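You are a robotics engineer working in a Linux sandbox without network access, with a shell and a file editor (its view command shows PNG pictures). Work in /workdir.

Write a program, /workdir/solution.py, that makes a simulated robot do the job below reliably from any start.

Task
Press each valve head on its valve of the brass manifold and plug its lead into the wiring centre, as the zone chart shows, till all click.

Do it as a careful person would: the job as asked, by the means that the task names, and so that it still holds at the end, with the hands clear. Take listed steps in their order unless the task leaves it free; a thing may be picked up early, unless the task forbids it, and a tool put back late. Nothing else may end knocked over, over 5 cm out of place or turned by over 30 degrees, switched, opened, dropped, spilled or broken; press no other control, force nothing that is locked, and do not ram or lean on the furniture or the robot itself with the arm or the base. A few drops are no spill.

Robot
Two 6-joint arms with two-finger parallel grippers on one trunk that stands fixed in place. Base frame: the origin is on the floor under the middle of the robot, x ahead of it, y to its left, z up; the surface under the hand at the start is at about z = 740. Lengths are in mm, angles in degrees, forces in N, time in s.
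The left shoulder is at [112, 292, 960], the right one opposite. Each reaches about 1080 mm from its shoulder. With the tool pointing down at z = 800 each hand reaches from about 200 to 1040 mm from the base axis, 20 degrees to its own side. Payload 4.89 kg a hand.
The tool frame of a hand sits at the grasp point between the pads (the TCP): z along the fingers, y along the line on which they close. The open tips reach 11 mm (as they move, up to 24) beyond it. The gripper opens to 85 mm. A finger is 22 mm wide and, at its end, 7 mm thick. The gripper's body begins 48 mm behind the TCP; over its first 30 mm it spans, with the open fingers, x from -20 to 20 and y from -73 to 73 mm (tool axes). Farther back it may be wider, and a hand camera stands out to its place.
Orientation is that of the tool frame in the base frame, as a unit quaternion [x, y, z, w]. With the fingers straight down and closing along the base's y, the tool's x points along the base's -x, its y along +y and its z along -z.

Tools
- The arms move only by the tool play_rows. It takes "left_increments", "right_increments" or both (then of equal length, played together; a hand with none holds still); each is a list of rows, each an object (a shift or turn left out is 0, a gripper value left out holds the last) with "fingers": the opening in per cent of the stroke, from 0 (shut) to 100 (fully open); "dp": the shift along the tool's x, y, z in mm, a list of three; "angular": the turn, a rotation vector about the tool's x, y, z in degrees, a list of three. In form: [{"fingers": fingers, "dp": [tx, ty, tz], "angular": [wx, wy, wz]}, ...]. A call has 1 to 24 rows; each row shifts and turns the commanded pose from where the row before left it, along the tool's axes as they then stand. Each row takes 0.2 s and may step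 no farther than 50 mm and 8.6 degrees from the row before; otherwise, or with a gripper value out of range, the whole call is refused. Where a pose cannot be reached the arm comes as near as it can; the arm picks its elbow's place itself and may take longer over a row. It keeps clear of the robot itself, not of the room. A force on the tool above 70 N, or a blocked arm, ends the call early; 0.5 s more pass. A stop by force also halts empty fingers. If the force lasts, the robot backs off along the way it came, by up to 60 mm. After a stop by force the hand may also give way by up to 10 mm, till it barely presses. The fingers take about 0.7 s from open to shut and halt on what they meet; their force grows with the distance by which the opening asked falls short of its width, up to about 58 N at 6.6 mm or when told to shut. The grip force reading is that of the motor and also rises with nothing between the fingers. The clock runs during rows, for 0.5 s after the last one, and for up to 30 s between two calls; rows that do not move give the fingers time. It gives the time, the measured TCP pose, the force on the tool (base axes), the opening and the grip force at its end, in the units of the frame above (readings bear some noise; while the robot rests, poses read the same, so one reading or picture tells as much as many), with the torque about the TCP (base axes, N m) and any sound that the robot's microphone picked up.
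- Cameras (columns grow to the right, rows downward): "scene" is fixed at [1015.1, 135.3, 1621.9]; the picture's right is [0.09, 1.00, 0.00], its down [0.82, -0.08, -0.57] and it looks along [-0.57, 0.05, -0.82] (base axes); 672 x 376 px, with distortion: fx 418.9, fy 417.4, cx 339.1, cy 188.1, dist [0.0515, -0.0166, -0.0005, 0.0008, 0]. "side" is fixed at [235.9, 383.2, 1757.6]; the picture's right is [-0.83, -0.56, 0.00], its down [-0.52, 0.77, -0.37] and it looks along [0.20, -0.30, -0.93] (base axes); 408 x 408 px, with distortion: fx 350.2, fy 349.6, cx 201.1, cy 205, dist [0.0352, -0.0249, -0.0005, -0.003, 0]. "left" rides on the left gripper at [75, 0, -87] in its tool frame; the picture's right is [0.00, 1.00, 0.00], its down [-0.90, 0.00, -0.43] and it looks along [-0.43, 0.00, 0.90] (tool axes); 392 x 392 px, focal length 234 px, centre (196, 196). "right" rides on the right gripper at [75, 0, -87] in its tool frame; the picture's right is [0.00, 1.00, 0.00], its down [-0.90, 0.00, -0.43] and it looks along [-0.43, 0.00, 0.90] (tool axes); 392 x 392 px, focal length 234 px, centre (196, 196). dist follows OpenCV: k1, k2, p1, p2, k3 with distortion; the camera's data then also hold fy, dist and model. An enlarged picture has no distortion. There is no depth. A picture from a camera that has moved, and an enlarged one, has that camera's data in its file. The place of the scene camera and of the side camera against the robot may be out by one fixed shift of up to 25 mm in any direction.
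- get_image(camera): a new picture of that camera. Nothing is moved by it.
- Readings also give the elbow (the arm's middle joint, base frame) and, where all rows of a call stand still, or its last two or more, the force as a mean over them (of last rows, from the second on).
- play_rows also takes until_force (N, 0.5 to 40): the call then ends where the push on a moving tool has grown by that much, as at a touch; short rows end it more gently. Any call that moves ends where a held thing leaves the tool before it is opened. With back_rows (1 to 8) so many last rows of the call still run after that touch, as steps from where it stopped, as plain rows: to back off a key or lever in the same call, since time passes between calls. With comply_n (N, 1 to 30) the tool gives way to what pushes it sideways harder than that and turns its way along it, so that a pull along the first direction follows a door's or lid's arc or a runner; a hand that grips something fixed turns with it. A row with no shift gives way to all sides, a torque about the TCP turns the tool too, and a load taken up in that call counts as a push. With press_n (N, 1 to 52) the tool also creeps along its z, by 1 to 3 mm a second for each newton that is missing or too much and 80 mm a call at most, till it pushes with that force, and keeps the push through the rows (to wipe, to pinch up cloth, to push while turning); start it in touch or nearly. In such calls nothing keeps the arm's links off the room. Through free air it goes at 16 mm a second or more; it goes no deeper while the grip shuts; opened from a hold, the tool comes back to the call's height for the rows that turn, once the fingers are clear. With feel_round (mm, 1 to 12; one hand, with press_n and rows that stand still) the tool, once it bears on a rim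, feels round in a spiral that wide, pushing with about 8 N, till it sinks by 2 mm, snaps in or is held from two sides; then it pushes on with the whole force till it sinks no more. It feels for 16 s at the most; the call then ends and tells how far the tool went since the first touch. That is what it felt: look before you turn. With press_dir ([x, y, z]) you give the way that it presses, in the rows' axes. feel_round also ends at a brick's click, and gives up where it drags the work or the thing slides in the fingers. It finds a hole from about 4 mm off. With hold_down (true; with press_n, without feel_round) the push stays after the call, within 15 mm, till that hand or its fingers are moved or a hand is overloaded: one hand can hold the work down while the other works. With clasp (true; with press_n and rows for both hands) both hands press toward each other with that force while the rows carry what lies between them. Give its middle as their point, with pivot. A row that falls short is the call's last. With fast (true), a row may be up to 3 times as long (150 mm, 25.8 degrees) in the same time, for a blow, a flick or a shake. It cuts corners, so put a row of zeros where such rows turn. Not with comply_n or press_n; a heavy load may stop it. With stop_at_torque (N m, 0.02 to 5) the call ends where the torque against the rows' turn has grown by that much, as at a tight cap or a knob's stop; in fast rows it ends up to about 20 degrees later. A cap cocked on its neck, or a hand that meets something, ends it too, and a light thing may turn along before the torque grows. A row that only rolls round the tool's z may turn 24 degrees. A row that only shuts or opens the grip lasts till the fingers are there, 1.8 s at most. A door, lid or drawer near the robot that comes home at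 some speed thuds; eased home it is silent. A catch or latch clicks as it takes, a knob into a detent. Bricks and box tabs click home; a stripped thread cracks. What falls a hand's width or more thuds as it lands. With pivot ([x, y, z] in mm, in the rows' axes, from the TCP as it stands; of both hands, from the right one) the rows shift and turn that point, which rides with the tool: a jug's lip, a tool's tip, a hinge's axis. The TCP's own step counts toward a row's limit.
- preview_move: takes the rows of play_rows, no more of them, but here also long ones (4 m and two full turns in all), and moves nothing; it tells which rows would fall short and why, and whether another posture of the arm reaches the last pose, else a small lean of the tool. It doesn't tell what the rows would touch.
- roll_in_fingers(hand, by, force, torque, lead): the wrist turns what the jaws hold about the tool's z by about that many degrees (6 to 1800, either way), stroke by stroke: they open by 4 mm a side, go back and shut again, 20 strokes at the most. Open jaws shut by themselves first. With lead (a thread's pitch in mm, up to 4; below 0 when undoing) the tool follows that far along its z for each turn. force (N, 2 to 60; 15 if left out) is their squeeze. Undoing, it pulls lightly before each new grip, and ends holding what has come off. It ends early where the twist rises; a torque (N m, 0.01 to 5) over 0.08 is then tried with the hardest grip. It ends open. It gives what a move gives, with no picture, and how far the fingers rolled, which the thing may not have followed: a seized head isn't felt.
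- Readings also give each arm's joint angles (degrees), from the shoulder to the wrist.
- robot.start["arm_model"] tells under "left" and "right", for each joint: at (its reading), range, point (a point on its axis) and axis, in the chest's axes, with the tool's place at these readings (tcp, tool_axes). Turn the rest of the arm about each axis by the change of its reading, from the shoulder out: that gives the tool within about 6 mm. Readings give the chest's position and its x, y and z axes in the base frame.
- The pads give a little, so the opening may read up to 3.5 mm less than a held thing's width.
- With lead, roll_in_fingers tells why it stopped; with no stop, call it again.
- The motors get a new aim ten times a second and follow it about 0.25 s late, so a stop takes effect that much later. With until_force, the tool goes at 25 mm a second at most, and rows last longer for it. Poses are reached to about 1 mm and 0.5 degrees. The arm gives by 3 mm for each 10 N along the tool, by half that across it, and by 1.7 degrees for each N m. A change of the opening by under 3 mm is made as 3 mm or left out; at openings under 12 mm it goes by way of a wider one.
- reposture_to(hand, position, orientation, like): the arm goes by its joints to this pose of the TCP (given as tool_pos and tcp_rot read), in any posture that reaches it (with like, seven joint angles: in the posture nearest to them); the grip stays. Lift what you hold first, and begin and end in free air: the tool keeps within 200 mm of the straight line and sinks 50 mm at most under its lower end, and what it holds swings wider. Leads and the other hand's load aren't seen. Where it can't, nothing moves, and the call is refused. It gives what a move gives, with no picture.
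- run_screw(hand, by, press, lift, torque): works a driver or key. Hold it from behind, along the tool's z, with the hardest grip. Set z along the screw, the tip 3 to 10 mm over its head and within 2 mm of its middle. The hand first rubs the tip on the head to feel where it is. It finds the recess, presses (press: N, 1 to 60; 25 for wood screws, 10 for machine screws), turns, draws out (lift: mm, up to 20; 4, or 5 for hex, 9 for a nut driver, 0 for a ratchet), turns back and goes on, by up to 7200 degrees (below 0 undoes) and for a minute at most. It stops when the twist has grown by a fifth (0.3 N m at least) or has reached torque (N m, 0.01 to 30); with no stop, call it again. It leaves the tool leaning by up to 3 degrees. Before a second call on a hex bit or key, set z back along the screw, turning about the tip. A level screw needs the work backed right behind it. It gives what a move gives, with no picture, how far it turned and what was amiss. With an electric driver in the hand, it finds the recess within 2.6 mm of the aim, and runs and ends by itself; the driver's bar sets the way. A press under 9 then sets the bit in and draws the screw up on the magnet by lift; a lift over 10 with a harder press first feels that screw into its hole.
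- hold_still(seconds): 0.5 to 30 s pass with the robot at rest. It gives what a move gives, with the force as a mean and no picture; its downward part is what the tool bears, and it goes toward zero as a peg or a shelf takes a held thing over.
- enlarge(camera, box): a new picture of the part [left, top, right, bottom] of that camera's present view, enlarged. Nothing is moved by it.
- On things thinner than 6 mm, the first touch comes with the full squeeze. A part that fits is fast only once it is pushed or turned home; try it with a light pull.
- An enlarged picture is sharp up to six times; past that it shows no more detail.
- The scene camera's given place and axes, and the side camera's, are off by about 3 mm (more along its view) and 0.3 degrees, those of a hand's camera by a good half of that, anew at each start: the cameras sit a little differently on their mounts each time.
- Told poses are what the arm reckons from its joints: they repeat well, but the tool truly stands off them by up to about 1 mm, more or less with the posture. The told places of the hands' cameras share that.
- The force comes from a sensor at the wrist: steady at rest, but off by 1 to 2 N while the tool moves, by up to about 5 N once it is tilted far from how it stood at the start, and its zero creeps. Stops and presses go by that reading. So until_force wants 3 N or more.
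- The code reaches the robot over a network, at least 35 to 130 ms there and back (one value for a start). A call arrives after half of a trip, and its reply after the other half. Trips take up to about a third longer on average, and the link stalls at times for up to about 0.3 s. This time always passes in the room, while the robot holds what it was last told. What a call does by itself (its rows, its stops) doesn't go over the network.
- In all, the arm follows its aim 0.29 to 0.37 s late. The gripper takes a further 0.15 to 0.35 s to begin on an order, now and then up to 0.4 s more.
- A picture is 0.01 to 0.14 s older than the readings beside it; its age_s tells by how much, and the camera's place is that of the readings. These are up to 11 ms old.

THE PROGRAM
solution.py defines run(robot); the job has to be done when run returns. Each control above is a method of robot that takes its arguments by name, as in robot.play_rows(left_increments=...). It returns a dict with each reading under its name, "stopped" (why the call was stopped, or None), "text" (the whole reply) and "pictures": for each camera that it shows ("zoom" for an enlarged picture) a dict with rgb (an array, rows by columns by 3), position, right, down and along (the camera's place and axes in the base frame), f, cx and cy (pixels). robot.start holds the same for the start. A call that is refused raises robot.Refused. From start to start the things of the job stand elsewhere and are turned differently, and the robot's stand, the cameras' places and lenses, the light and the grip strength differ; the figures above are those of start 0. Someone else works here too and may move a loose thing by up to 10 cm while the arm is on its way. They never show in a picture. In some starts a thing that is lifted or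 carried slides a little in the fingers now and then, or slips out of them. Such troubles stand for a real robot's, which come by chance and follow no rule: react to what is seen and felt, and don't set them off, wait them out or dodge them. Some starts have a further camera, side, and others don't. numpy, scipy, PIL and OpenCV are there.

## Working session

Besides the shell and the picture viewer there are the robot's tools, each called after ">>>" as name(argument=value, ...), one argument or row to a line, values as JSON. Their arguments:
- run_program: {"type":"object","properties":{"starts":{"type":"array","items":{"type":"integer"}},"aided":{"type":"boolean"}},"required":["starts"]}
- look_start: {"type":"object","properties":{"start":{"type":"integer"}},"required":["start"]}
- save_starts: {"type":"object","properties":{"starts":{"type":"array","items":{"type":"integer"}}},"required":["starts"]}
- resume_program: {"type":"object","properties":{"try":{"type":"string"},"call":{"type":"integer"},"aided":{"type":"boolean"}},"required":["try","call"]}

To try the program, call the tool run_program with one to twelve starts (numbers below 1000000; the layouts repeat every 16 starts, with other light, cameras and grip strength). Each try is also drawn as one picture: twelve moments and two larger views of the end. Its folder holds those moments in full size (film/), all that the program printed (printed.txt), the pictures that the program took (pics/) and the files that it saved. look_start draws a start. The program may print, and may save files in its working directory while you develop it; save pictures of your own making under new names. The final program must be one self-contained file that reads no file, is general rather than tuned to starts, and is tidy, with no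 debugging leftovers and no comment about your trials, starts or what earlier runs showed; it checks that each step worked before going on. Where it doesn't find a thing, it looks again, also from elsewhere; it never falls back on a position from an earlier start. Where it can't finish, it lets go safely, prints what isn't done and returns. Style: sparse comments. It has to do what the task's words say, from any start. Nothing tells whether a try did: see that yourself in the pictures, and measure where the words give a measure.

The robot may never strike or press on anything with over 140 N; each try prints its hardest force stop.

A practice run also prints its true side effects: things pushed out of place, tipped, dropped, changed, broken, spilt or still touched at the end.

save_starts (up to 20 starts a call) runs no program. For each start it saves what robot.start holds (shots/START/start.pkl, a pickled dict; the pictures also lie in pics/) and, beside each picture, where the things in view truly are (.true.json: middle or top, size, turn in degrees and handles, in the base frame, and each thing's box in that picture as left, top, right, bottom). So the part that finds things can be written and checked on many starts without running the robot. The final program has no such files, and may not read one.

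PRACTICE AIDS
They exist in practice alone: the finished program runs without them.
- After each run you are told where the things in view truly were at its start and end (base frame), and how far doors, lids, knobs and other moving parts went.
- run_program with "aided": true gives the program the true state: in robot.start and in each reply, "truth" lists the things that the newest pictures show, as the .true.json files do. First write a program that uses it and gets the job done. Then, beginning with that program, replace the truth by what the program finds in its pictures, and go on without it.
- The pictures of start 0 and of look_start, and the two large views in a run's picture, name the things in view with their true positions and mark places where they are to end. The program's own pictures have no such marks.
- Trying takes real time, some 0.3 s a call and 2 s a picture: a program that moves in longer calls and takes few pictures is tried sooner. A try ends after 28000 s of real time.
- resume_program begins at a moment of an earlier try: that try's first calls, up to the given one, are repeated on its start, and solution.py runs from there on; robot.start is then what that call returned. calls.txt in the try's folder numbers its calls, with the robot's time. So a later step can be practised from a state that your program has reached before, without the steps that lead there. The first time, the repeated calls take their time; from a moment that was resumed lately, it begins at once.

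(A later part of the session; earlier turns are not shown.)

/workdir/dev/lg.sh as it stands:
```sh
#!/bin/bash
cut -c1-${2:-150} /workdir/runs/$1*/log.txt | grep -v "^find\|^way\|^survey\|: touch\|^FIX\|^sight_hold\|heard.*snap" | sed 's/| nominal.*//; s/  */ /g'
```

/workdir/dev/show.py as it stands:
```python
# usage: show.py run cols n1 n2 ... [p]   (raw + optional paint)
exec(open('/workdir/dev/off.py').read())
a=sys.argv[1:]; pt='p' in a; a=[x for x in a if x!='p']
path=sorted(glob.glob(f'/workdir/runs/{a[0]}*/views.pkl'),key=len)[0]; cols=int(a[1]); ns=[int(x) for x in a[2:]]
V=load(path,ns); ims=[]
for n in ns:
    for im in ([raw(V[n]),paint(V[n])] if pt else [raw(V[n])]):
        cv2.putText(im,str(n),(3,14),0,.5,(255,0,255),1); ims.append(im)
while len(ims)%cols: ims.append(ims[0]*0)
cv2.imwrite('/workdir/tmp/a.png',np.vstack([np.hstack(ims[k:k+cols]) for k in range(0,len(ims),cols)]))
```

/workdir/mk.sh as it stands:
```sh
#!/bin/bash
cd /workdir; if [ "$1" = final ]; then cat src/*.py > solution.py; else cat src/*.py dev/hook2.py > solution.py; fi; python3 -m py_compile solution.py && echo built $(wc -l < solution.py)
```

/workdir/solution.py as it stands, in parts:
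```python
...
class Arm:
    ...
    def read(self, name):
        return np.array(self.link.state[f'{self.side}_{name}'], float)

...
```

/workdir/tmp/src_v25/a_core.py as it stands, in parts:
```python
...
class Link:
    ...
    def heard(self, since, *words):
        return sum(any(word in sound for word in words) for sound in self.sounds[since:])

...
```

>>> run_program(
  starts=[118,119,120,121,122,123,124,125,126,127,128,130],
)

```text
start 118: the program ran to its end; ended at 1615 s after 783 calls; force stops 0; side effects: none; picture: runs/036_start118/film.png
truly, at the start (base frame, mm): green valve lead middle [394.0, 168.0, 746.0]; green valve head middle [344.0, 11.0, 761.0], turned -13.0 degrees; green zone plug middle [421.0, 63.0, 748.0], turned 173.0 degrees; red valve lead middle [474.0, -195.0, 744.0]; red valve head middle [424.0, -24.0, 761.0], turned -179.0 degrees; red zone plug middle [500.0, -128.0, 748.0], turned -7.0 degrees; blue valve lead middle [381.0, -274.0, 744.0]; blue valve head middle [364.0, -90.0, 761.0], turned -87.0 degrees; blue zone plug middle [419.0, -128.0, 748.0], turned -14.0 degrees; yellow valve lead middle [498.0, 185.0, 745.0]; yellow valve head middle [494.0, 1.0, 762.0], turned 9.0 degrees; yellow zone plug middle [493.0, 90.0, 748.0], turned -177.0 degrees; zone chart middle [866.0, -30.0, 876.0], turned -91.0 degrees
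truly, at the end (base frame, mm): green valve lead middle [516.0, -62.0, 780.0]; green valve head middle [625.0, 193.0, 856.0], turned -56.0 degrees; green zone plug middle [586.0, -275.0, 784.0], turned 90.0 degrees; red valve lead middle [515.0, -88.0, 780.0]; red valve head middle [625.0, 131.0, 856.0], turned -73.0 degrees; red zone plug middle [585.0, -175.0, 784.0], turned -89.0 degrees; blue valve lead middle [493.0, -160.0, 772.0]; blue valve head middle [625.0, 69.0, 856.0], turned -56.0 degrees; blue zone plug middle [585.0, -325.0, 785.0], turned -90.0 degrees; yellow valve lead middle [536.0, -60.0, 792.0]; yellow valve head middle [625.0, 7.0, 856.0], turned -88.0 degrees; yellow zone plug middle [586.0, -225.0, 784.0], turned 11.0 degrees
Trying again: the blue plug is held back
All heads and plugs have clicked home.

start 119: the program ran to its end; ended at 1856 s after 882 calls; force stops 0; side effects: none; picture: runs/036_start119/film.png
truly, at the start (base frame, mm): green valve lead middle [456.0, 159.0, 746.0]; green valve head middle [314.0, 43.0, 761.0], turned -2.0 degrees; green zone plug middle [406.0, 27.0, 748.0], turned -180.0 degrees; red valve lead middle [500.0, -334.0, 744.0]; red valve head middle [534.0, -145.0, 761.0], turned -108.0 degrees; red zone plug middle [550.0, -206.0, 748.0], turned -7.0 degrees; blue valve lead middle [306.0, -233.0, 722.0]; blue valve head middle [424.0, -104.0, 761.0], turned 153.0 degrees; blue zone plug middle [408.0, -195.0, 748.0], turned -5.0 degrees; yellow valve lead middle [405.0, 180.0, 743.0]; yellow valve head middle [472.0, 18.0, 766.0], turned -149.0 degrees; yellow zone plug middle [512.0, 52.0, 748.0], turned -149.0 degrees; zone chart middle [855.0, -61.0, 876.0],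 turned -102.0 degrees
truly, at the end (base frame, mm): green valve lead middle [514.0, -43.0, 796.0]; green valve head middle [625.0, 193.0, 856.0], turned -57.0 degrees; green zone plug middle [586.0, -275.0, 784.0], turned 143.0 degrees; red valve lead middle [499.0, -55.0, 789.0]; red valve head middle [625.0, 131.0, 856.0], turned -75.0 degrees; red zone plug middle [585.0, -174.0, 783.0], turned -91.0 degrees; blue valve lead middle [487.0, -151.0, 790.0]; blue valve head middle [625.0, 69.0, 856.0], turned -59.0 degrees; blue zone plug middle [586.0, -325.0, 784.0], turned -90.0 degrees; yellow valve lead middle [483.0, -95.0, 767.0]; yellow valve head middle [625.0, 7.0, 856.0], turned -88.0 degrees; yellow zone plug middle [586.0, -225.0, 784.0], turned -91.0 degrees
Trying again: the green plug is held back
Trying again: the green plug is held back
All heads and plugs have clicked home.

start 120: the program ran to its end; ended at 1716 s after 846 calls; force stops 1, the hardest at 70 N; side effects: none; picture: runs/036_start120/film.png
truly, at the start (base frame, mm): green valve lead middle [442.0, 55.0, 747.0]; green valve head middle [562.0, -112.0, 761.0], turned -137.0 degrees; green zone plug middle [408.0, 134.0, 748.0], turned 180.0 degrees; red valve lead middle [475.0, -96.0, 744.0]; red valve head middle [564.0, 6.0, 761.0], turned 100.0 degrees; red zone plug middle [510.0, -34.0, 748.0], turned 0.0 degrees; blue valve lead middle [295.0, -54.0, 709.0]; blue valve head middle [390.0, 44.0, 761.0], turned -77.0 degrees; blue zone plug middle [402.0, -126.0, 748.0], turned -25.0 degrees; yellow valve lead middle [483.0, 333.0, 745.0]; yellow valve head middle [320.0, 227.0, 762.0], turned 29.0 degrees; yellow zone plug middle [508.0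, 147.0, 748.0], turned 174.0 degrees; zone chart middle [844.0, 117.0, 876.0], turned -79.0 degrees
truly, at the end (base frame, mm): green valve lead middle [536.0, 35.0, 795.0]; green valve head middle [625.0, 293.0, 856.0], turned -54.0 degrees; green zone plug middle [586.0, -175.0, 784.0], turned -90.0 degrees; red valve lead middle [503.0, 26.0, 776.0]; red valve head middle [625.0, 231.0, 856.0], turned -77.0 degrees; red zone plug middle [586.0, -75.0, 784.0], turned -90.0 degrees; blue valve lead middle [491.0, -41.0, 776.0]; blue valve head middle [625.0, 169.0, 856.0], turned -57.0 degrees; blue zone plug middle [586.0, -225.0, 784.0], turned -90.0 degrees; yellow valve lead middle [499.0, -10.0, 774.0]; yellow valve head middle [625.0, 107.0, 856.0], turned -93.0 degrees; yellow zone plug middle [586.0, -125.0, 784.0], turned 10.0 degrees
Trying again: the fingers did not close cleanly on the yellow plug
Trying again: the yellow plug is not where it was
All heads and plugs have clicked home.

start 121: the program ran to its end; ended at 1765 s after 888 calls; force stops 0; side effects: none; picture: runs/036_start121/film.png
truly, at the start (base frame, mm): green valve lead middle [388.0, 351.0, 744.0]; green valve head middle [317.0, 198.0, 761.0], turned -4.0 degrees; green zone plug middle [396.0, 218.0, 748.0], turned 179.0 degrees; red valve lead middle [354.0, -37.0, 742.0]; red valve head middle [395.0, 50.0, 761.0], turned 99.0 degrees; red zone plug middle [510.0, -34.0, 748.0], turned 0.0 degrees; blue valve lead middle [334.0, -122.0, 740.0]; blue valve head middle [456.0, 14.0, 761.0], turned 165.0 degrees; blue zone plug middle [408.0, -34.0, 748.0], turned 0.0 degrees; yellow valve lead middle [491.0, 294.0, 743.0]; yellow valve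 head middle [447.0, 134.0, 766.0], turned 159.0 degrees; yellow zone plug middle [499.0, 124.0, 748.0], turned 159.0 degrees; zone chart middle [808.0, -36.0, 876.0], turned -94.0 degrees
truly, at the end (base frame, mm): green valve lead middle [508.0, 58.0, 779.0]; green valve head middle [625.0, 293.0, 856.0], turned -49.0 degrees; green zone plug middle [586.0, -175.0, 784.0], turned -90.0 degrees; red valve lead middle [491.0, 45.0, 770.0]; red valve head middle [625.0, 231.0, 856.0], turned -74.0 degrees; red zone plug middle [586.0, -75.0, 784.0], turned -89.0 degrees; blue valve lead middle [485.0, -33.0, 769.0]; blue valve head middle [625.0, 169.0, 856.0], turned -62.0 degrees; blue zone plug middle [586.0, -225.0, 784.0], turned -90.0 degrees; yellow valve lead middle [506.0, -11.0, 784.0]; yellow valve head middle [625.0, 107.0, 856.0], turned -91.0 degrees; yellow zone plug middle [585.0, -125.0, 785.0], turned -90.0 degrees
Trying again: the red head slipped
Trying again: the yellow plug does not go home
Trying again: the blue plug slipped
All heads and plugs have clicked home.

start 122: the program ran to its end; ended at 1539 s after 712 calls; force stops 0; side effects: none; picture: runs/036_start122/film.png
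truly, at the start (base frame, mm): green valve lead middle [266.0, 173.0, 744.0]; green valve head middle [339.0, 26.0, 761.0], turned 12.0 degrees; green zone plug middle [327.0, 126.0, 748.0], turned 169.0 degrees; red valve lead middle [383.0, -245.0, 744.0]; red valve head middle [472.0, -129.0, 761.0], turned 171.0 degrees; red zone plug middle [410.0, -84.0, 748.0], turned 0.0 degrees; blue valve lead middle [358.0, -125.0, 751.0]; blue valve head middle [237.0, -66.0, 761.0], turned 59.0 degrees; blue zone plug middle [317.0, -111.0, 748.0], turned -2.0 degrees; yellow valve lead middle [331.0, 212.0, 747.0]; yellow valve head middle [248.0, 56.0, 762.0], turned 173.0 degrees; yellow zone plug middle [394.0, 162.0, 748.0], turned -162.0 degrees; zone chart middle [691.0, 0.0, 876.0], turned -91.0 degrees
truly, at the end (base frame, mm): green valve lead middle [427.0, 1.0, 798.0]; green valve head middle [525.0, 243.0, 856.0], turned -55.0 degrees; green zone plug middle [486.0, -225.0, 784.0], turned -90.0 degrees; red valve lead middle [368.0, 39.0, 765.0]; red valve head middle [525.0, 181.0, 856.0], turned -74.0 degrees; red zone plug middle [486.0, -125.0, 784.0], turned -90.0 degrees; blue valve lead middle [408.0, -113.0, 779.0]; blue valve head middle [525.0, 119.0, 856.0], turned -60.0 degrees; blue zone plug middle [486.0, -275.0, 784.0], turned -90.0 degrees; yellow valve lead middle [402.0, -66.0, 776.0]; yellow valve head middle [525.0, 57.0, 856.0], turned -88.0 degrees; yellow zone plug middle [486.0, -175.0, 784.0], turned -90.0 degrees
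All heads and plugs have clicked home.

start 123: the program ran to its end; ended at 2215 s after 1076 calls; force stops 0; side effects: none; picture: runs/036_start123/film.png
truly, at the start (base frame, mm): green valve lead middle [455.0, 118.0, 745.0]; green valve head middle [373.0, 2.0, 761.0], turned 109.0 degrees; green zone plug middle [414.0, 79.0, 748.0], turned -169.0 degrees; red valve lead middle [484.0, -303.0, 746.0]; red valve head middle [573.0, -150.0, 761.0], turned 167.0 degrees; red zone plug middle [510.0, -184.0, 748.0], turned 0.0 degrees; blue valve lead middle [417.0, -238.0, 745.0]; blue valve head middle [407.0, -83.0, 762.0], turned -50.0 degrees; blue zone plug middle [357.0, -101.0, 748.0], turned -1.0 degrees; yellow valve lead middle [562.0, 83.0, 757.0]; yellow valve head middle [490.0, -7.0, 761.0], turned -94.0 degrees; yellow zone plug middle [502.0, 60.0, 748.0], turned 169.0 degrees; zone chart middle [854.0, 25.0, 876.0], turned -104.0 degrees
truly, at the end (base frame, mm): green valve lead middle [535.0, -89.0, 808.0]; green valve head middle [625.0, 143.0, 856.0], turned -59.0 degrees; green zone plug middle [585.0, -325.0, 785.0], turned -90.0 degrees; red valve lead middle [509.0, -116.0, 780.0]; red valve head middle [625.0, 81.0, 856.0], turned -77.0 degrees; red zone plug middle [586.0, -225.0, 784.0], turned -90.0 degrees; blue valve lead middle [535.0, -172.0, 782.0]; blue valve head middle [625.0, 19.0, 856.0], turned -68.0 degrees; blue zone plug middle [586.0, -375.0, 784.0], turned -90.0 degrees; yellow valve lead middle [495.0, -146.0, 767.0]; yellow valve head middle [625.0, -43.0, 856.0], turned -83.0 degrees; yellow zone plug middle [585.0, -275.0, 784.0], turned -90.0 degrees
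Trying again: the red head slipped
Trying again: the yellow plug is held back
Trying again: the yellow plug slipped
Trying again: the fingers did not close cleanly on the yellow plug
Trying again: the yellow plug is held back
Trying again: the fingers did not close cleanly on the yellow plug
All heads and plugs have clicked home.

start 124: the program ran to its end; ended at 1744 s after 824 calls; force stops 0; side effects: none; picture: runs/036_start124/film.png
truly, at the start (base frame, mm): green valve lead middle [304.0, 111.0, 711.0]; green valve head middle [331.0, 20.0, 762.0], turned -147.0 degrees; green zone plug middle [413.0, 44.0, 748.0], turned -175.0 degrees; red valve lead middle [456.0, -243.0, 744.0]; red valve head middle [523.0, -122.0, 761.0], turned 122.0 degrees; red zone plug middle [477.0, -154.0, 748.0], turned 13.0 degrees; blue valve lead middle [363.0, -246.0, 744.0]; blue valve head middle [355.0, -72.0, 761.0], turned 135.0 degrees; blue zone plug middle [403.0, -134.0, 748.0], turned -7.0 degrees; yellow valve lead middle [571.0, 83.0, 762.0]; yellow valve head middle [502.0, 31.0, 761.0], turned -90.0 degrees; yellow zone plug middle [499.0, 105.0, 748.0], turned 170.0 degrees; zone chart middle [849.0, 22.0, 876.0], turned -90.0 degrees
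truly, at the end (base frame, mm): green valve lead middle [520.0, -54.0, 791.0]; green valve head middle [625.0, 193.0, 856.0], turned -54.0 degrees; green zone plug middle [586.0, -275.0, 784.0], turned -90.0 degrees; red valve lead middle [504.0, -92.0, 774.0]; red valve head middle [625.0, 131.0, 856.0], turned -75.0 degrees; red zone plug middle [586.0, -175.0, 784.0], turned -90.0 degrees; blue valve lead middle [487.0, -129.0, 766.0]; blue valve head middle [625.0, 69.0, 856.0], turned -59.0 degrees; blue zone plug middle [585.0, -325.0, 784.0], turned -90.0 degrees; yellow valve lead middle [510.0, -88.0, 773.0]; yellow valve head middle [625.0, 7.0, 856.0], turned -88.0 degrees; yellow zone plug middle [585.0, -225.0, 783.0], turned -90.0 degrees
Trying again: the blue plug is held back
Trying again: the fingers did not close cleanly on the blue plug
All heads and plugs have clicked home.

start 125: the program ran to its end; ended at 1368 s after 696 calls; force stops 0; side effects: none; picture: runs/036_start125/film.png
truly, at the start (base frame, mm): green valve lead middle [348.0, 390.0, 743.0]; green valve head middle [363.0, 215.0, 766.0], turned -167.0 degrees; green zone plug middle [411.0, 236.0, 748.0], turned -167.0 degrees; red valve lead middle [550.0, 46.0, 765.0]; red valve head middle [563.0, -65.0, 762.0], turned 52.0 degrees; red zone plug middle [510.0, -34.0, 748.0], turned 0.0 degrees; blue valve lead middle [297.0, -110.0, 710.0]; blue valve head middle [407.0, 9.0, 761.0], turned -30.0 degrees; blue zone plug middle [421.0, -96.0, 748.0], turned -33.0 degrees; yellow valve lead middle [526.0, 243.0, 748.0]; yellow valve head middle [509.0, 64.0, 761.0], turned -158.0 degrees; yellow zone plug middle [469.0, 124.0, 748.0], turned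 -164.0 degrees; zone chart middle [801.0, -33.0, 876.0], turned -88.0 degrees
truly, at the end (base frame, mm): green valve lead middle [512.0, 49.0, 788.0]; green valve head middle [625.0, 293.0, 856.0], turned -55.0 degrees; green zone plug middle [586.0, -175.0, 784.0], turned -90.0 degrees; red valve lead middle [541.0, 81.0, 775.0]; red valve head middle [625.0, 231.0, 856.0], turned -68.0 degrees; red zone plug middle [586.0, -75.0, 784.0], turned -90.0 degrees; blue valve lead middle [479.0, -33.0, 776.0]; blue valve head middle [625.0, 169.0, 856.0], turned -62.0 degrees; blue zone plug middle [585.0, -225.0, 784.0], turned -90.0 degrees; yellow valve lead middle [491.0, 2.0, 766.0]; yellow valve head middle [625.0, 107.0, 856.0], turned -97.0 degrees; yellow zone plug middle [586.0, -125.0, 784.0], turned -90.0 degrees
All heads and plugs have clicked home.

start 126: the program ran to its end; ended at 1367 s after 686 calls; force stops 0; side effects: none; picture: runs/036_start126/film.png
truly, at the start (base frame, mm): green valve lead middle [344.0, 176.0, 703.0]; green valve head middle [392.0, 111.0, 762.0], turned -135.0 degrees; green zone plug middle [475.0, 152.0, 748.0], turned -149.0 degrees; red valve lead middle [557.0, -199.0, 746.0]; red valve head middle [579.0, -17.0, 761.0], turned 117.0 degrees; red zone plug middle [597.0, -113.0, 748.0], turned 24.0 degrees; blue valve lead middle [389.0, -237.0, 744.0]; blue valve head middle [421.0, -62.0, 761.0], turned 138.0 degrees; blue zone plug middle [440.0, -191.0, 748.0], turned -32.0 degrees; yellow valve lead middle [509.0, 192.0, 744.0]; yellow valve head middle [443.0, 20.0, 761.0], turned -76.0 degrees; yellow zone plug middle [553.0, 74.0, 748.0], turned 175.0 degrees; zone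 chart middle [941.0, 60.0, 876.0], turned -92.0 degrees
truly, at the end (base frame, mm): green valve lead middle [575.0, 8.0, 797.0]; green valve head middle [675.0, 243.0, 856.0], turned -56.0 degrees; green zone plug middle [635.0, -225.0, 785.0], turned -90.0 degrees; red valve lead middle [569.0, 36.0, 786.0]; red valve head middle [675.0, 181.0, 856.0], turned -76.0 degrees; red zone plug middle [636.0, -125.0, 784.0], turned -90.0 degrees; blue valve lead middle [530.0, -92.0, 772.0]; blue valve head middle [675.0, 119.0, 856.0], turned -62.0 degrees; blue zone plug middle [636.0, -275.0, 784.0], turned -90.0 degrees; yellow valve lead middle [532.0, -40.0, 768.0]; yellow valve head middle [675.0, 57.0, 856.0], turned -91.0 degrees; yellow zone plug middle [636.0, -175.0, 784.0], turned -90.0 degrees
All heads and plugs have clicked home.

start 127: the program ran to its end; ended at 1394 s after 679 calls; force stops 0; side effects: none; picture: runs/036_start127/film.png
truly, at the start (base frame, mm): green valve lead middle [536.0, 39.0, 756.0]; green valve head middle [395.0, -39.0, 762.0], turned 99.0 degrees; green zone plug middle [492.0, 89.0, 748.0], turned 175.0 degrees; red valve lead middle [434.0, 6.0, 748.0]; red valve head middle [360.0, 62.0, 761.0], turned 95.0 degrees; red zone plug middle [521.0, -113.0, 748.0], turned -13.0 degrees; blue valve lead middle [574.0, -222.0, 750.0]; blue valve head middle [602.0, -66.0, 761.0], turned -10.0 degrees; blue zone plug middle [461.0, -121.0, 748.0], turned -13.0 degrees; yellow valve lead middle [492.0, 177.0, 746.0]; yellow valve head middle [497.0, 21.0, 761.0], turned 0.0 degrees; yellow zone plug middle [551.0, 120.0, 748.0], turned -170.0 degrees; zone chart middle [910.0, 118.0, 876.0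], turned -81.0 degrees
truly, at the end (base frame, mm): green valve lead middle [572.0, -16.0, 790.0]; green valve head middle [675.0, 243.0, 856.0], turned -57.0 degrees; green zone plug middle [636.0, -225.0, 784.0], turned -90.0 degrees; red valve lead middle [590.0, 49.0, 772.0]; red valve head middle [675.0, 181.0, 856.0], turned -75.0 degrees; red zone plug middle [636.0, -125.0, 784.0], turned -90.0 degrees; blue valve lead middle [592.0, -122.0, 785.0]; blue valve head middle [675.0, 119.0, 856.0], turned -59.0 degrees; blue zone plug middle [636.0, -275.0, 784.0], turned -90.0 degrees; yellow valve lead middle [533.0, -41.0, 780.0]; yellow valve head middle [675.0, 57.0, 856.0], turned -88.0 degrees; yellow zone plug middle [636.0, -175.0, 784.0], turned -91.0 degrees
All heads and plugs have clicked home.

start 128: the program ran to its end; ended at 2137 s after 1031 calls; force stops 0; side effects: none; picture: runs/036_start128/film.png
truly, at the start (base frame, mm): green valve lead middle [416.0, 373.0, 745.0]; green valve head middle [392.0, 198.0, 761.0], turned 1.0 degrees; green zone plug middle [349.0, 294.0, 748.0], turned 159.0 degrees; red valve lead middle [454.0, -135.0, 744.0]; red valve head middle [532.0, -9.0, 761.0], turned 158.0 degrees; red zone plug middle [487.0, 7.0, 748.0], turned -2.0 degrees; blue valve lead middle [298.0, -46.0, 727.0]; blue valve head middle [409.0, 109.0, 762.0], turned -21.0 degrees; blue zone plug middle [374.0, 18.0, 748.0], turned -28.0 degrees; yellow valve lead middle [434.0, 231.0, 745.0]; yellow valve head middle [315.0, 101.0, 762.0], turned 114.0 degrees; yellow zone plug middle [517.0, 166.0, 748.0], turned 175.0 degrees
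truly, at the end (base frame, mm): green valve lead middle [542.0, 91.0, 784.0]; green valve head middle [625.0, 343.0, 856.0], turned -55.0 degrees; green zone plug middle [586.0, -125.0, 784.0], turned -42.0 degrees; red valve lead middle [541.0, 52.0, 781.0]; red valve head middle [625.0, 281.0, 856.0], turned -72.0 degrees; red zone plug middle [586.0, -25.0, 784.0], turned -90.0 degrees; blue valve lead middle [507.0, -15.0, 774.0]; blue valve head middle [625.0, 219.0, 856.0], turned -61.0 degrees; blue zone plug middle [586.0, -175.0, 784.0], turned -90.0 degrees; yellow valve lead middle [538.0, 6.0, 792.0]; yellow valve head middle [625.0, 157.0, 856.0], turned -89.0 degrees; yellow zone plug middle [585.0, -75.0, 784.0], turned -1.0 degrees
Trying again: the yellow plug is held back
Trying again: the fingers did not close cleanly on the yellow plug
Trying again: the green plug is held back
Trying again: the fingers did not close cleanly on the green plug
All heads and plugs have clicked home.

start 130: the program ran to its end; ended at 2530 s after 1194 calls; force stops 0; side effects: none; picture: runs/036_start130/film.png
truly, at the start (base frame, mm): green valve lead middle [382.0, 115.0, 752.0]; green valve head middle [464.0, 34.0, 761.0], turned -88.0 degrees; green zone plug middle [458.0, 135.0, 748.0], turned 180.0 degrees; red valve lead middle [533.0, -258.0, 745.0]; red valve head middle [602.0, -151.0, 761.0], turned 12.0 degrees; red zone plug middle [552.0, -76.0, 748.0], turned 8.0 degrees; blue valve lead middle [498.0, -131.0, 746.0]; blue valve head middle [560.0, 8.0, 761.0], turned -40.0 degrees; blue zone plug middle [467.0, -58.0, 748.0], turned -5.0 degrees; yellow valve lead middle [499.0, 212.0, 745.0]; yellow valve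 head middle [386.0, 49.0, 761.0], turned -15.0 degrees; yellow zone plug middle [583.0, 121.0, 748.0], turned 174.0 degrees; zone chart middle [905.0, 17.0, 876.0], turned -96.0 degrees
truly, at the end (base frame, mm): green valve lead middle [590.0, 42.0, 781.0]; green valve head middle [675.0, 293.0, 856.0], turned -58.0 degrees; green zone plug middle [636.0, -175.0, 784.0], turned 90.0 degrees; red valve lead middle [588.0, 11.0, 788.0]; red valve head middle [675.0, 231.0, 856.0], turned -76.0 degrees; red zone plug middle [636.0, -75.0, 784.0], turned 38.0 degrees; blue valve lead middle [597.0, -35.0, 778.0]; blue valve head middle [675.0, 169.0, 856.0], turned -58.0 degrees; blue zone plug middle [636.0, -224.0, 784.0], turned -92.0 degrees; yellow valve lead middle [580.0, -44.0, 776.0]; yellow valve head middle [675.0, 107.0, 856.0], turned -92.0 degrees; yellow zone plug middle [636.0, -125.0, 784.0], turned -90.0 degrees
Trying again: the green lead lies on the yellow head
Trying again: the yellow head is held back
Trying again: the yellow head is held back
Trying again: the fingers did not close cleanly on the yellow plug
Trying again: the fingers did not close cleanly on the yellow plug
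Trying again: the fingers did not close cleanly on the yellow plug
Trying again: the fingers did not close cleanly on the yellow plug
All heads and plugs have clicked home.
```

```bash
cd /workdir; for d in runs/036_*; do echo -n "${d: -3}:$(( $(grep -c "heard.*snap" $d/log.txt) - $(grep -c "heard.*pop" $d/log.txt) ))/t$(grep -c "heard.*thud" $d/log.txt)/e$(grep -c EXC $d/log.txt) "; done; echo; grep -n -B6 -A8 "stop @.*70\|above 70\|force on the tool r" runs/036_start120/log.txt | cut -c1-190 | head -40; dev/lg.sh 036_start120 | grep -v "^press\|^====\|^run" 
```

```text
118:8/t0/e0 119:8/t0/e0 120:8/t0/e0 121:8/t0/e0 122:8/t0/e0 123:8/t2/e0 124:8/t0/e0 125:8/t0/e0 126:8/t0/e0 127:8/t0/e0 128:8/t1/e0 130:8/t0/e0 
65-grip @524 v103 w 2.9 z 783.5 
66-   stop @525 row 7 (left hand): touch [2.4 1.3 1.4]
67-survey @543 v107 gp [403 118 748] t90; bp [ 412 -128  748] t90; yp [551 111 752] t85 
68-======== @543 v107 plug yellow
69-find @554 v110 yellow plug [551.4 111.6 748. ] tilt 90 ax -90 ex 0 m 0.86  cov 0.000 0.232 0.190 
70-run @555 v110 [529.1 111.4 766.7] left lay cost 224 open 46 tilt 50->0 goal [481.   35.6 748. ]
71:   stop @561 row 1 (left hand): the force on the tool passed its limit at 70 N (the [-4.5 -1.8  4.1]
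72-SETBACK @565 v111 the fingers did not close cleanly on the yellow plug
73-survey @579 v115 gp [413 116 753] t95; bp [ 413 -129  748] t90; yp [551 121 752] t58 m0.56 
74-======== @579 v115 plug yellow
75-find @592 v121 yellow plug [550.8 122.2 748. ] tilt 90 ax -92 ex 0 m 0.86  cov 0.000 0.000 0.120 
76-run @593 v121 [501.8 156.7 769. ] left tow cost 176 open 18 tilt 0->0 goal [421.8 -33.8 785. ]
77-grip @597 v121 w 1.6 z 765.0 
78-   stop @598 row 10 (left hand): touch [4.7 3.2 1.8]
79-survey @615 v125 gp [417  95 751] t87; bp [ 413 -129  748] t90; yp [406  97 738] t104 m0.58 c0.35 
__init__ @86 v26 (array([624.3, 200.6, 740. ]), array([ 601.2, -149.5, 740. ]), array([855.3, 119.6, 879. ]), np.float64(290.9500000000006), np.float
grip @524 v103 w 2.9 z 783.5 
 stop @561 row 1 (left hand): the force on the tool passed its limit at 70 N (the [-4.5 -1.8 4.1]
SETBACK @565 v111 the fingers did not close cleanly on the yellow plug
grip @597 v121 w 1.6 z 765.0 
SETBACK @683 v140 the yellow plug is not where it was
grip @715 v150 w 1.6 z 781.2 
retreat @752 v161 48 mm 
inspect @845 v175 fitted 8 
calls 846 views 175
```

```bash
cd /workdir; sed -n '/^555 /,/^566 /p' runs/036_start120/trace.txt | cut -c1-420; python3 dev/show.py 036_start120 4 107 108 109 110 115 116 117 118
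```

```text
(no output)
```

View /workdir/tmp/a.png

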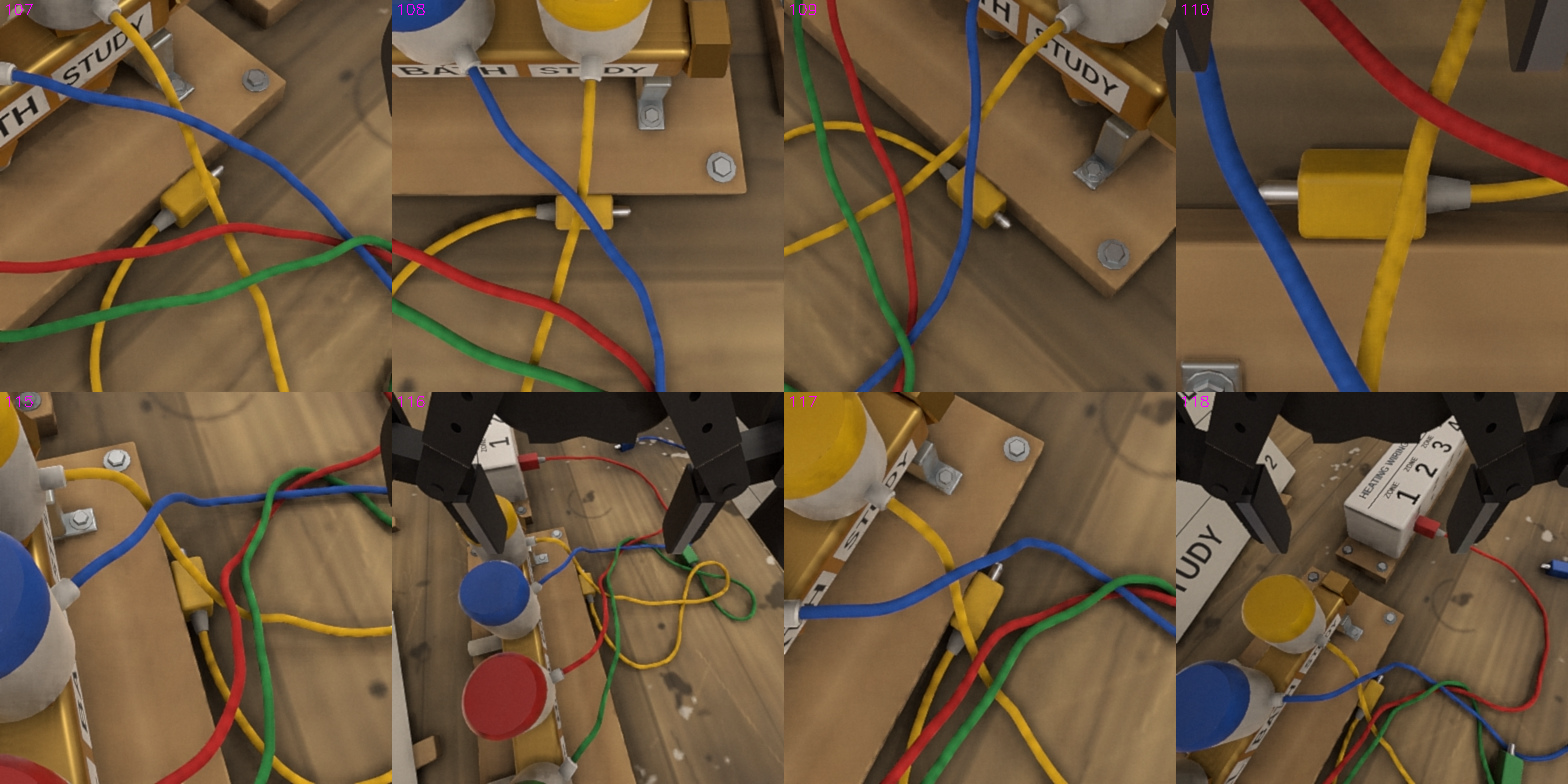

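```bash
cd /workdir; grep -A12 "^# run @555" runs/036_start120/trace.txt | cut -c1-520; grep -h "passed its limit" runs/0*/log.txt | wc -l; grep -l "passed its limit" runs/0*/log.txt
```

```text
# run @555 v110 [529.1 111.4 766.7] left lay cost 224 open 46 tilt 50->0 goal [481.   35.6 748. ]
556 1111 move l 24  [492.4 101.4 934.9] F [-1.   0.6  0.5] w 45.6  
557 1114 move l 12  [483.  110.7 805.1] F [-1.2  0.5  1. ] w 45.6  
558 1115 check_place l 1  [483.1 111.  805. ] F [-1.2  1.   1. ] w 45.6  
560 1118 move l 13 {'until_force': 6} [528.4 111.6 767.3] F [-3.5  0.9  4.3] w 46.1  
561 1119 g l 1  [525.8 109.4 770.4] F [-4.5 -1.8  4.1] w 24.0 stopped in row 1 (left hand): the force on the tool passed its limit at 70 N (the readings are from after the stop); the commanded pose is now the measured one 
#    stop @561 row 1 (left hand): the force on the tool passed its limit at 70 N (the [-4.5 -1.8  4.1]
562 1122 g l 1  [526.1 109.6 770. ] F [-1.7  0.9  1.3] w 44.5  
563 1125 move l 4 {'until_force': 7} [481.9 109.5 806.5] F [-0.6  1.2  0.5] w 44.5  
564 1131 move l 7 {'until_force': 7} [482.5 111.6 935.9] F [-1.4  1.1  0.2] w 44.5  
565 1132 g l 1  [482.5 111.6 935.9] F [-1.2  1.3  0.4] w 85.1  
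# SETBACK @565 v111 the fingers did not close cleanly on the yellow plug
566 1145 move l 24 {'until_force': 14} [ 481.   368.9 1092.6] F [-0.4  0.4 -0.2] w 85.1  
5
runs/021_start48/log.txt
runs/024_start73/log.txt
runs/036_start120/log.txt
```

```bash
cd /workdir; dev/lg.sh 036_start130 130 | grep -v "^press" | sed -n '2,75p'
```

```text
======== @100 v30 head yellow
run @111 v33 [381.2 33.4 769.7] left stand cost 215 open 61 tilt 40->50 goal [525.7 205.1 766. ]
SETBACK @137 v38 the green lead lies on the yellow head
======== @150 v42 head red
run @160 v45 [ 601. -151. 766.3] left lay cost 241 open 70 tilt 0->0 goal [ 575.7 -164.9 761.3]
run @189 v50 [ 572.4 -143.1 769.7] right stand cost 176 open 61 tilt 40->50 goal [ 575.7 -164.9 766. ]
run @216 v55 [ 576.9 -167.2 788. ] left fit cost 3 open 61 tilt 7->0 goal [674.4 231. 856. ]
======== @259 v61 head blue
run @269 v64 [549.5 -4.2 769.7] right stand cost 105 open 61 tilt 40->50 goal [535.7 5.1 766. ]
run @294 v69 [535.1 7.7 785. ] right fit cost 5 open 61 tilt 0->0 goal [674.5 169. 856. ]
======== @340 v75 head green
run @350 v78 [456.8 96.3 769.7] left stand cost 207 open 61 tilt 40->50 goal [485.7 85.1 766. ]
run @375 v83 [485.9 85.4 785. ] left fit cost 12 open 61 tilt 0->0 goal [674.3 293. 856. ]
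======== @420 v89 head yellow
run @431 v92 [514.6 205.5 789.8] right fit cost 116 open 61 tilt 17->0 goal [674.6 107. 856. ]
SETBACK @445 v93 the yellow head is held back
======== @459 v97 head yellow
run @473 v103 [516.1 205. 790.2] right fit cost 51 open 61 tilt 18->0 goal [674.6 107. 856. ]
SETBACK @488 v104 the yellow head is held back
======== @502 v108 head yellow
run @515 v114 [523.2 207.4 782.3] left stand cost 162 open 52 tilt 47->40 goal [525.7 335.1 766. ]
run @544 v122 [522. 328.4 785. ] left fit cost 72 open 61 tilt 0->0 goal [674.6 107. 856. ]
======== @589 v128 plug red
run @602 v131 [563.4 -13. 772.4] left fit cost 25 open 34 tilt 38->30 goal [634.8 -74.9 784.4]
======== @647 v137 plug yellow
run @658 v140 [567. 129.1 774.6] left lay cost 213 open 46 tilt 36->0 goal [ 545.7 -124.9 748. ]
grip @663 v141 w 3.6 z 775.3 
SETBACK @667 v141 the fingers did not close cleanly on the yellow plug
======== @680 v145 plug yellow
run @694 v151 [563.1 143.5 796.7] left tow cost 151 open 18 tilt 0->0 goal [ 524.9 -165.6 785. ]
grip @698 v151 w 1.7 z 792.3 
======== @719 v155 plug yellow
run @733 v161 [546.9 140.6 766.5] left tow cost 167 open 18 tilt 0->0 goal [ 493.7 -145.5 785. ]
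grip @738 v161 w 3.1 z 764.8 
======== @757 v165 plug yellow
run @772 v171 [419.7 -13.6 766.5] left tow cost 203 open 18 tilt 0->0 goal [ 554.4 -144.8 785. ]
grip @777 v171 w 3.1 z 764.3 
======== @797 v175 plug yellow
run @811 v181 [580.8 -99.5 778.7] left fit cost 119 open 34 tilt 17->30 goal [ 634.9 -124.9 784.4]
grip @816 v182 w 0.0 z 779.5 
SETBACK @820 v182 the fingers did not close cleanly on the yellow plug
======== @834 v186 plug blue
run @844 v189 [473.6 -2.4 771.6] right fit cost 40 open 25 tilt 12->12 goal [ 635. -224.9 784.4]
retreat @849 v190 17 mm 
======== @888 v195 plug yellow
run @902 v201 [583. -90.9 776.6] right fit cost 159 open 34 tilt 32->42 goal [ 634.9 -124.9 784.4]
grip @907 v202 w 6.1 z 777.9 
SETBACK @911 v202 the fingers did not close cleanly on the yellow plug
======== @924 v206 plug yellow
run @938 v212 [578.1 -79.4 771. ] right fit cost 190 open 34 tilt 42->42 goal [ 634.9 -124.9 784.4]
grip @943 v213 w 3.6 z 771.1 
SETBACK @947 v213 the fingers did not close cleanly on the yellow plug
======== @960 v217 plug yellow
run @974 v223 [492.2 -85.5 767. ] right tow cost 257 open 18 tilt 0->0 goal [ 493. -235.4 785. ]
grip @980 v223 w 2.1 z 764.4 
======== @1000 v227 head yellow
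run @1013 v233 [674.6 107. 875. ] left fit cost 110 open 61 tilt 0->0 goal [674.6 107. 856. ]
 heard @1020 pop [-0.9 -1.2 -0.9]
dangling @1021 v234 [array([ 674.7, 106.8, 1010. ]), array([ 555.7, 395.1, 1380. ]), array([ 555.7, 395.1, 1260. ]), array([ 58
inspect @1066 v239 fitted 6 
======== @1079 v243 plug yellow
run @1093 v249 [476.8 374.8 768.6] left fit cost 124 open 34 tilt 12->12 goal [ 634.9 -124.9 784.4]
======== @1137 v255 plug green
run @1148 v258 [469.3 127.2 772.1] left fit cost 13 open 34 tilt 30->30 goal [ 634.9 -174.9 784.4]
inspect @1193 v264 fitted 8 
calls 1194 views 264
```

```bash
cd /workdir; grep "^find @\(657\|810\|901\|937\)" runs/036_start130/log.txt | cut -c1-150; python3 dev/show.py 036_start130 4 137 138 139 140 175 177 179 181 195 197 199 201 206 208 210 212
```

```text
find @657 v140 yellow plug [582.3 121.4 751. ] tilt 84 ax -109 ex 2 m 0.87  cov 0.165 0.270 0.225 
find @810 v181 yellow plug [590.2 -97.3 751.8] tilt 103 ax 26 ex 47 m 0.87  cov 0.101 0.000 0.101 
find @901 v201 yellow plug [598.  -81.6 750. ] tilt 101 ax 25 ex -0 m 0.81  cov 0.282 0.088 0.005 
find @937 v212 yellow plug [599.8 -74.6 748. ] tilt 90 ax 12 ex 0 m 0.72  cov 0.424 0.290 0.154 
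```

View /workdir/tmp/a.png

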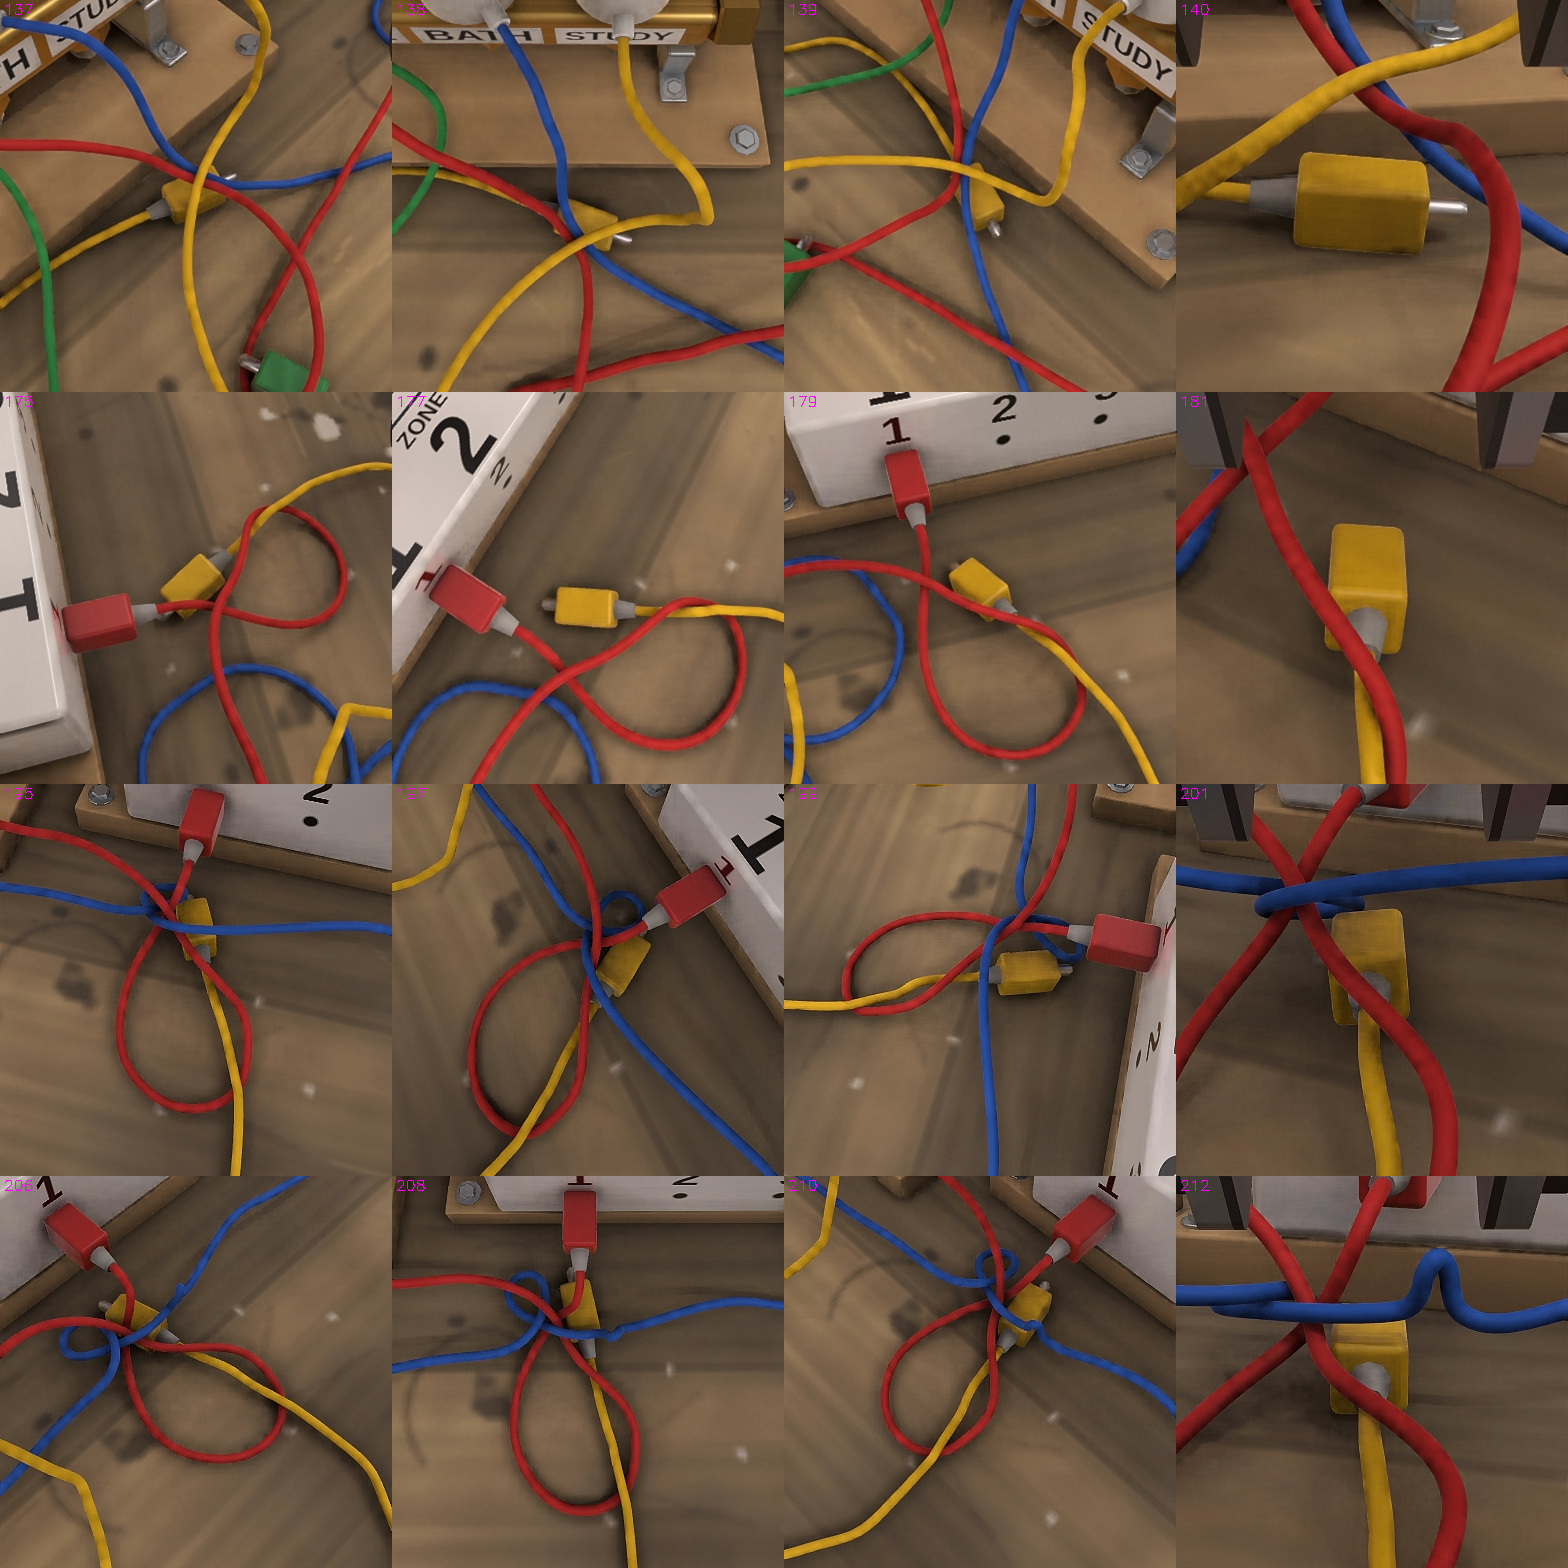

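```bash
cd /workdir; ./mk.sh final; awk 'length>120' solution.py | wc -l; awk 'length>130 {print FILENAME": "FNR": "length}' src/*.py; python3 -m pyflakes solution.py 2>&1 | head; python3 - <<'E'
import ast,re
src=open('/workdir/solution.py').read(); t=ast.parse(src)
names=[n.name for n in ast.walk(t) if isinstance(n,(ast.FunctionDef,ast.ClassDef))]
for n in t.body:
    if isinstance(n,ast.Assign): names+=[x.id for tg in n.targets for x in ast.walk(tg) if isinstance(x,ast.Name)]
print('unused:',[n for n in set(names) if len(re.findall(r'\b'+n+r'\b',src))<2])
top={n.name for n in t.body if isinstance(n,(ast.FunctionDef,ast.ClassDef))}
for f in ast.walk(t):
    if isinstance(f,ast.FunctionDef):
        st={x.id for x in ast.walk(f) if isinstance(x,ast.Name) and isinstance(x.ctx,ast.Store)}; ar={a.arg for a in f.args.args}
        ld={x.id for x in ast.walk(f) if isinstance(x,ast.Name) and isinstance(x.ctx,ast.Load)}
        if (st|ar)&top: print('shadow',f.name,(st|ar)&top)
        un=(st|ar)-ld-{'_','self'}
        if un: print('unused local',f.name,un)
attrs={x.attr for x in ast.walk(t) if isinstance(x,ast.Attribute) and isinstance(x.ctx,ast.Store)}
print('attrs never read',[a for a in attrs if not any(isinstance(x,ast.Attribute) and x.attr==a and isinstance(x.ctx,ast.Load) for x in ast.walk(t))])
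E
grep -n "#" solution.py | grep -v "# ------"
```

```text
built 2033
29
src/b_vision.py: 76: 132
src/c_fixtures.py: 258: 135
src/e_plan.py: 151: 135
src/f_job.py: 297: 146
python3.13: No module named pyflakes
unused: []
shadow calibrate {'spread', 'moved'}
shadow valve_shape {'rim'}
shadow sight_socket {'likeness'}
attrs never read []
269:            # Rows add to the robot's own aim, which is not reported, so the copy here is drawn toward the reading.
525:            # Gloss makes yellow nearly as pale as the wood, but leaves it much stronger in green over blue.
1263:# The mast, both shoulders and the parked arm's upper link, as x, y toward the parked arm, radius and top.
1307:        # Where there is no room beside it, a plug is taken by its ends, above the pin and the sleeve.
1513:            # The hand that stands a head up leans in over its cap, and has most room for that along the bench.
1673:        # Seen end on, a head shows fewer edges, which flatters their contrast.
1702:                # The force reading drifts as the tool tilts, so only a level carry can be guarded closely.
1737:        # A head is lifted till its lead hangs clear below it, and a plug passes over the other leads.
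1747:            # A plug that clicks without a leap forward has a lead caught between it and the box.
1830:        # What is done, what is in place but not to be trusted, what has to come off first, and what was found loose.
1971:        # A head that has come loose can sit just as low as a fast one, so an unexplained sound has them all pressed again.
```

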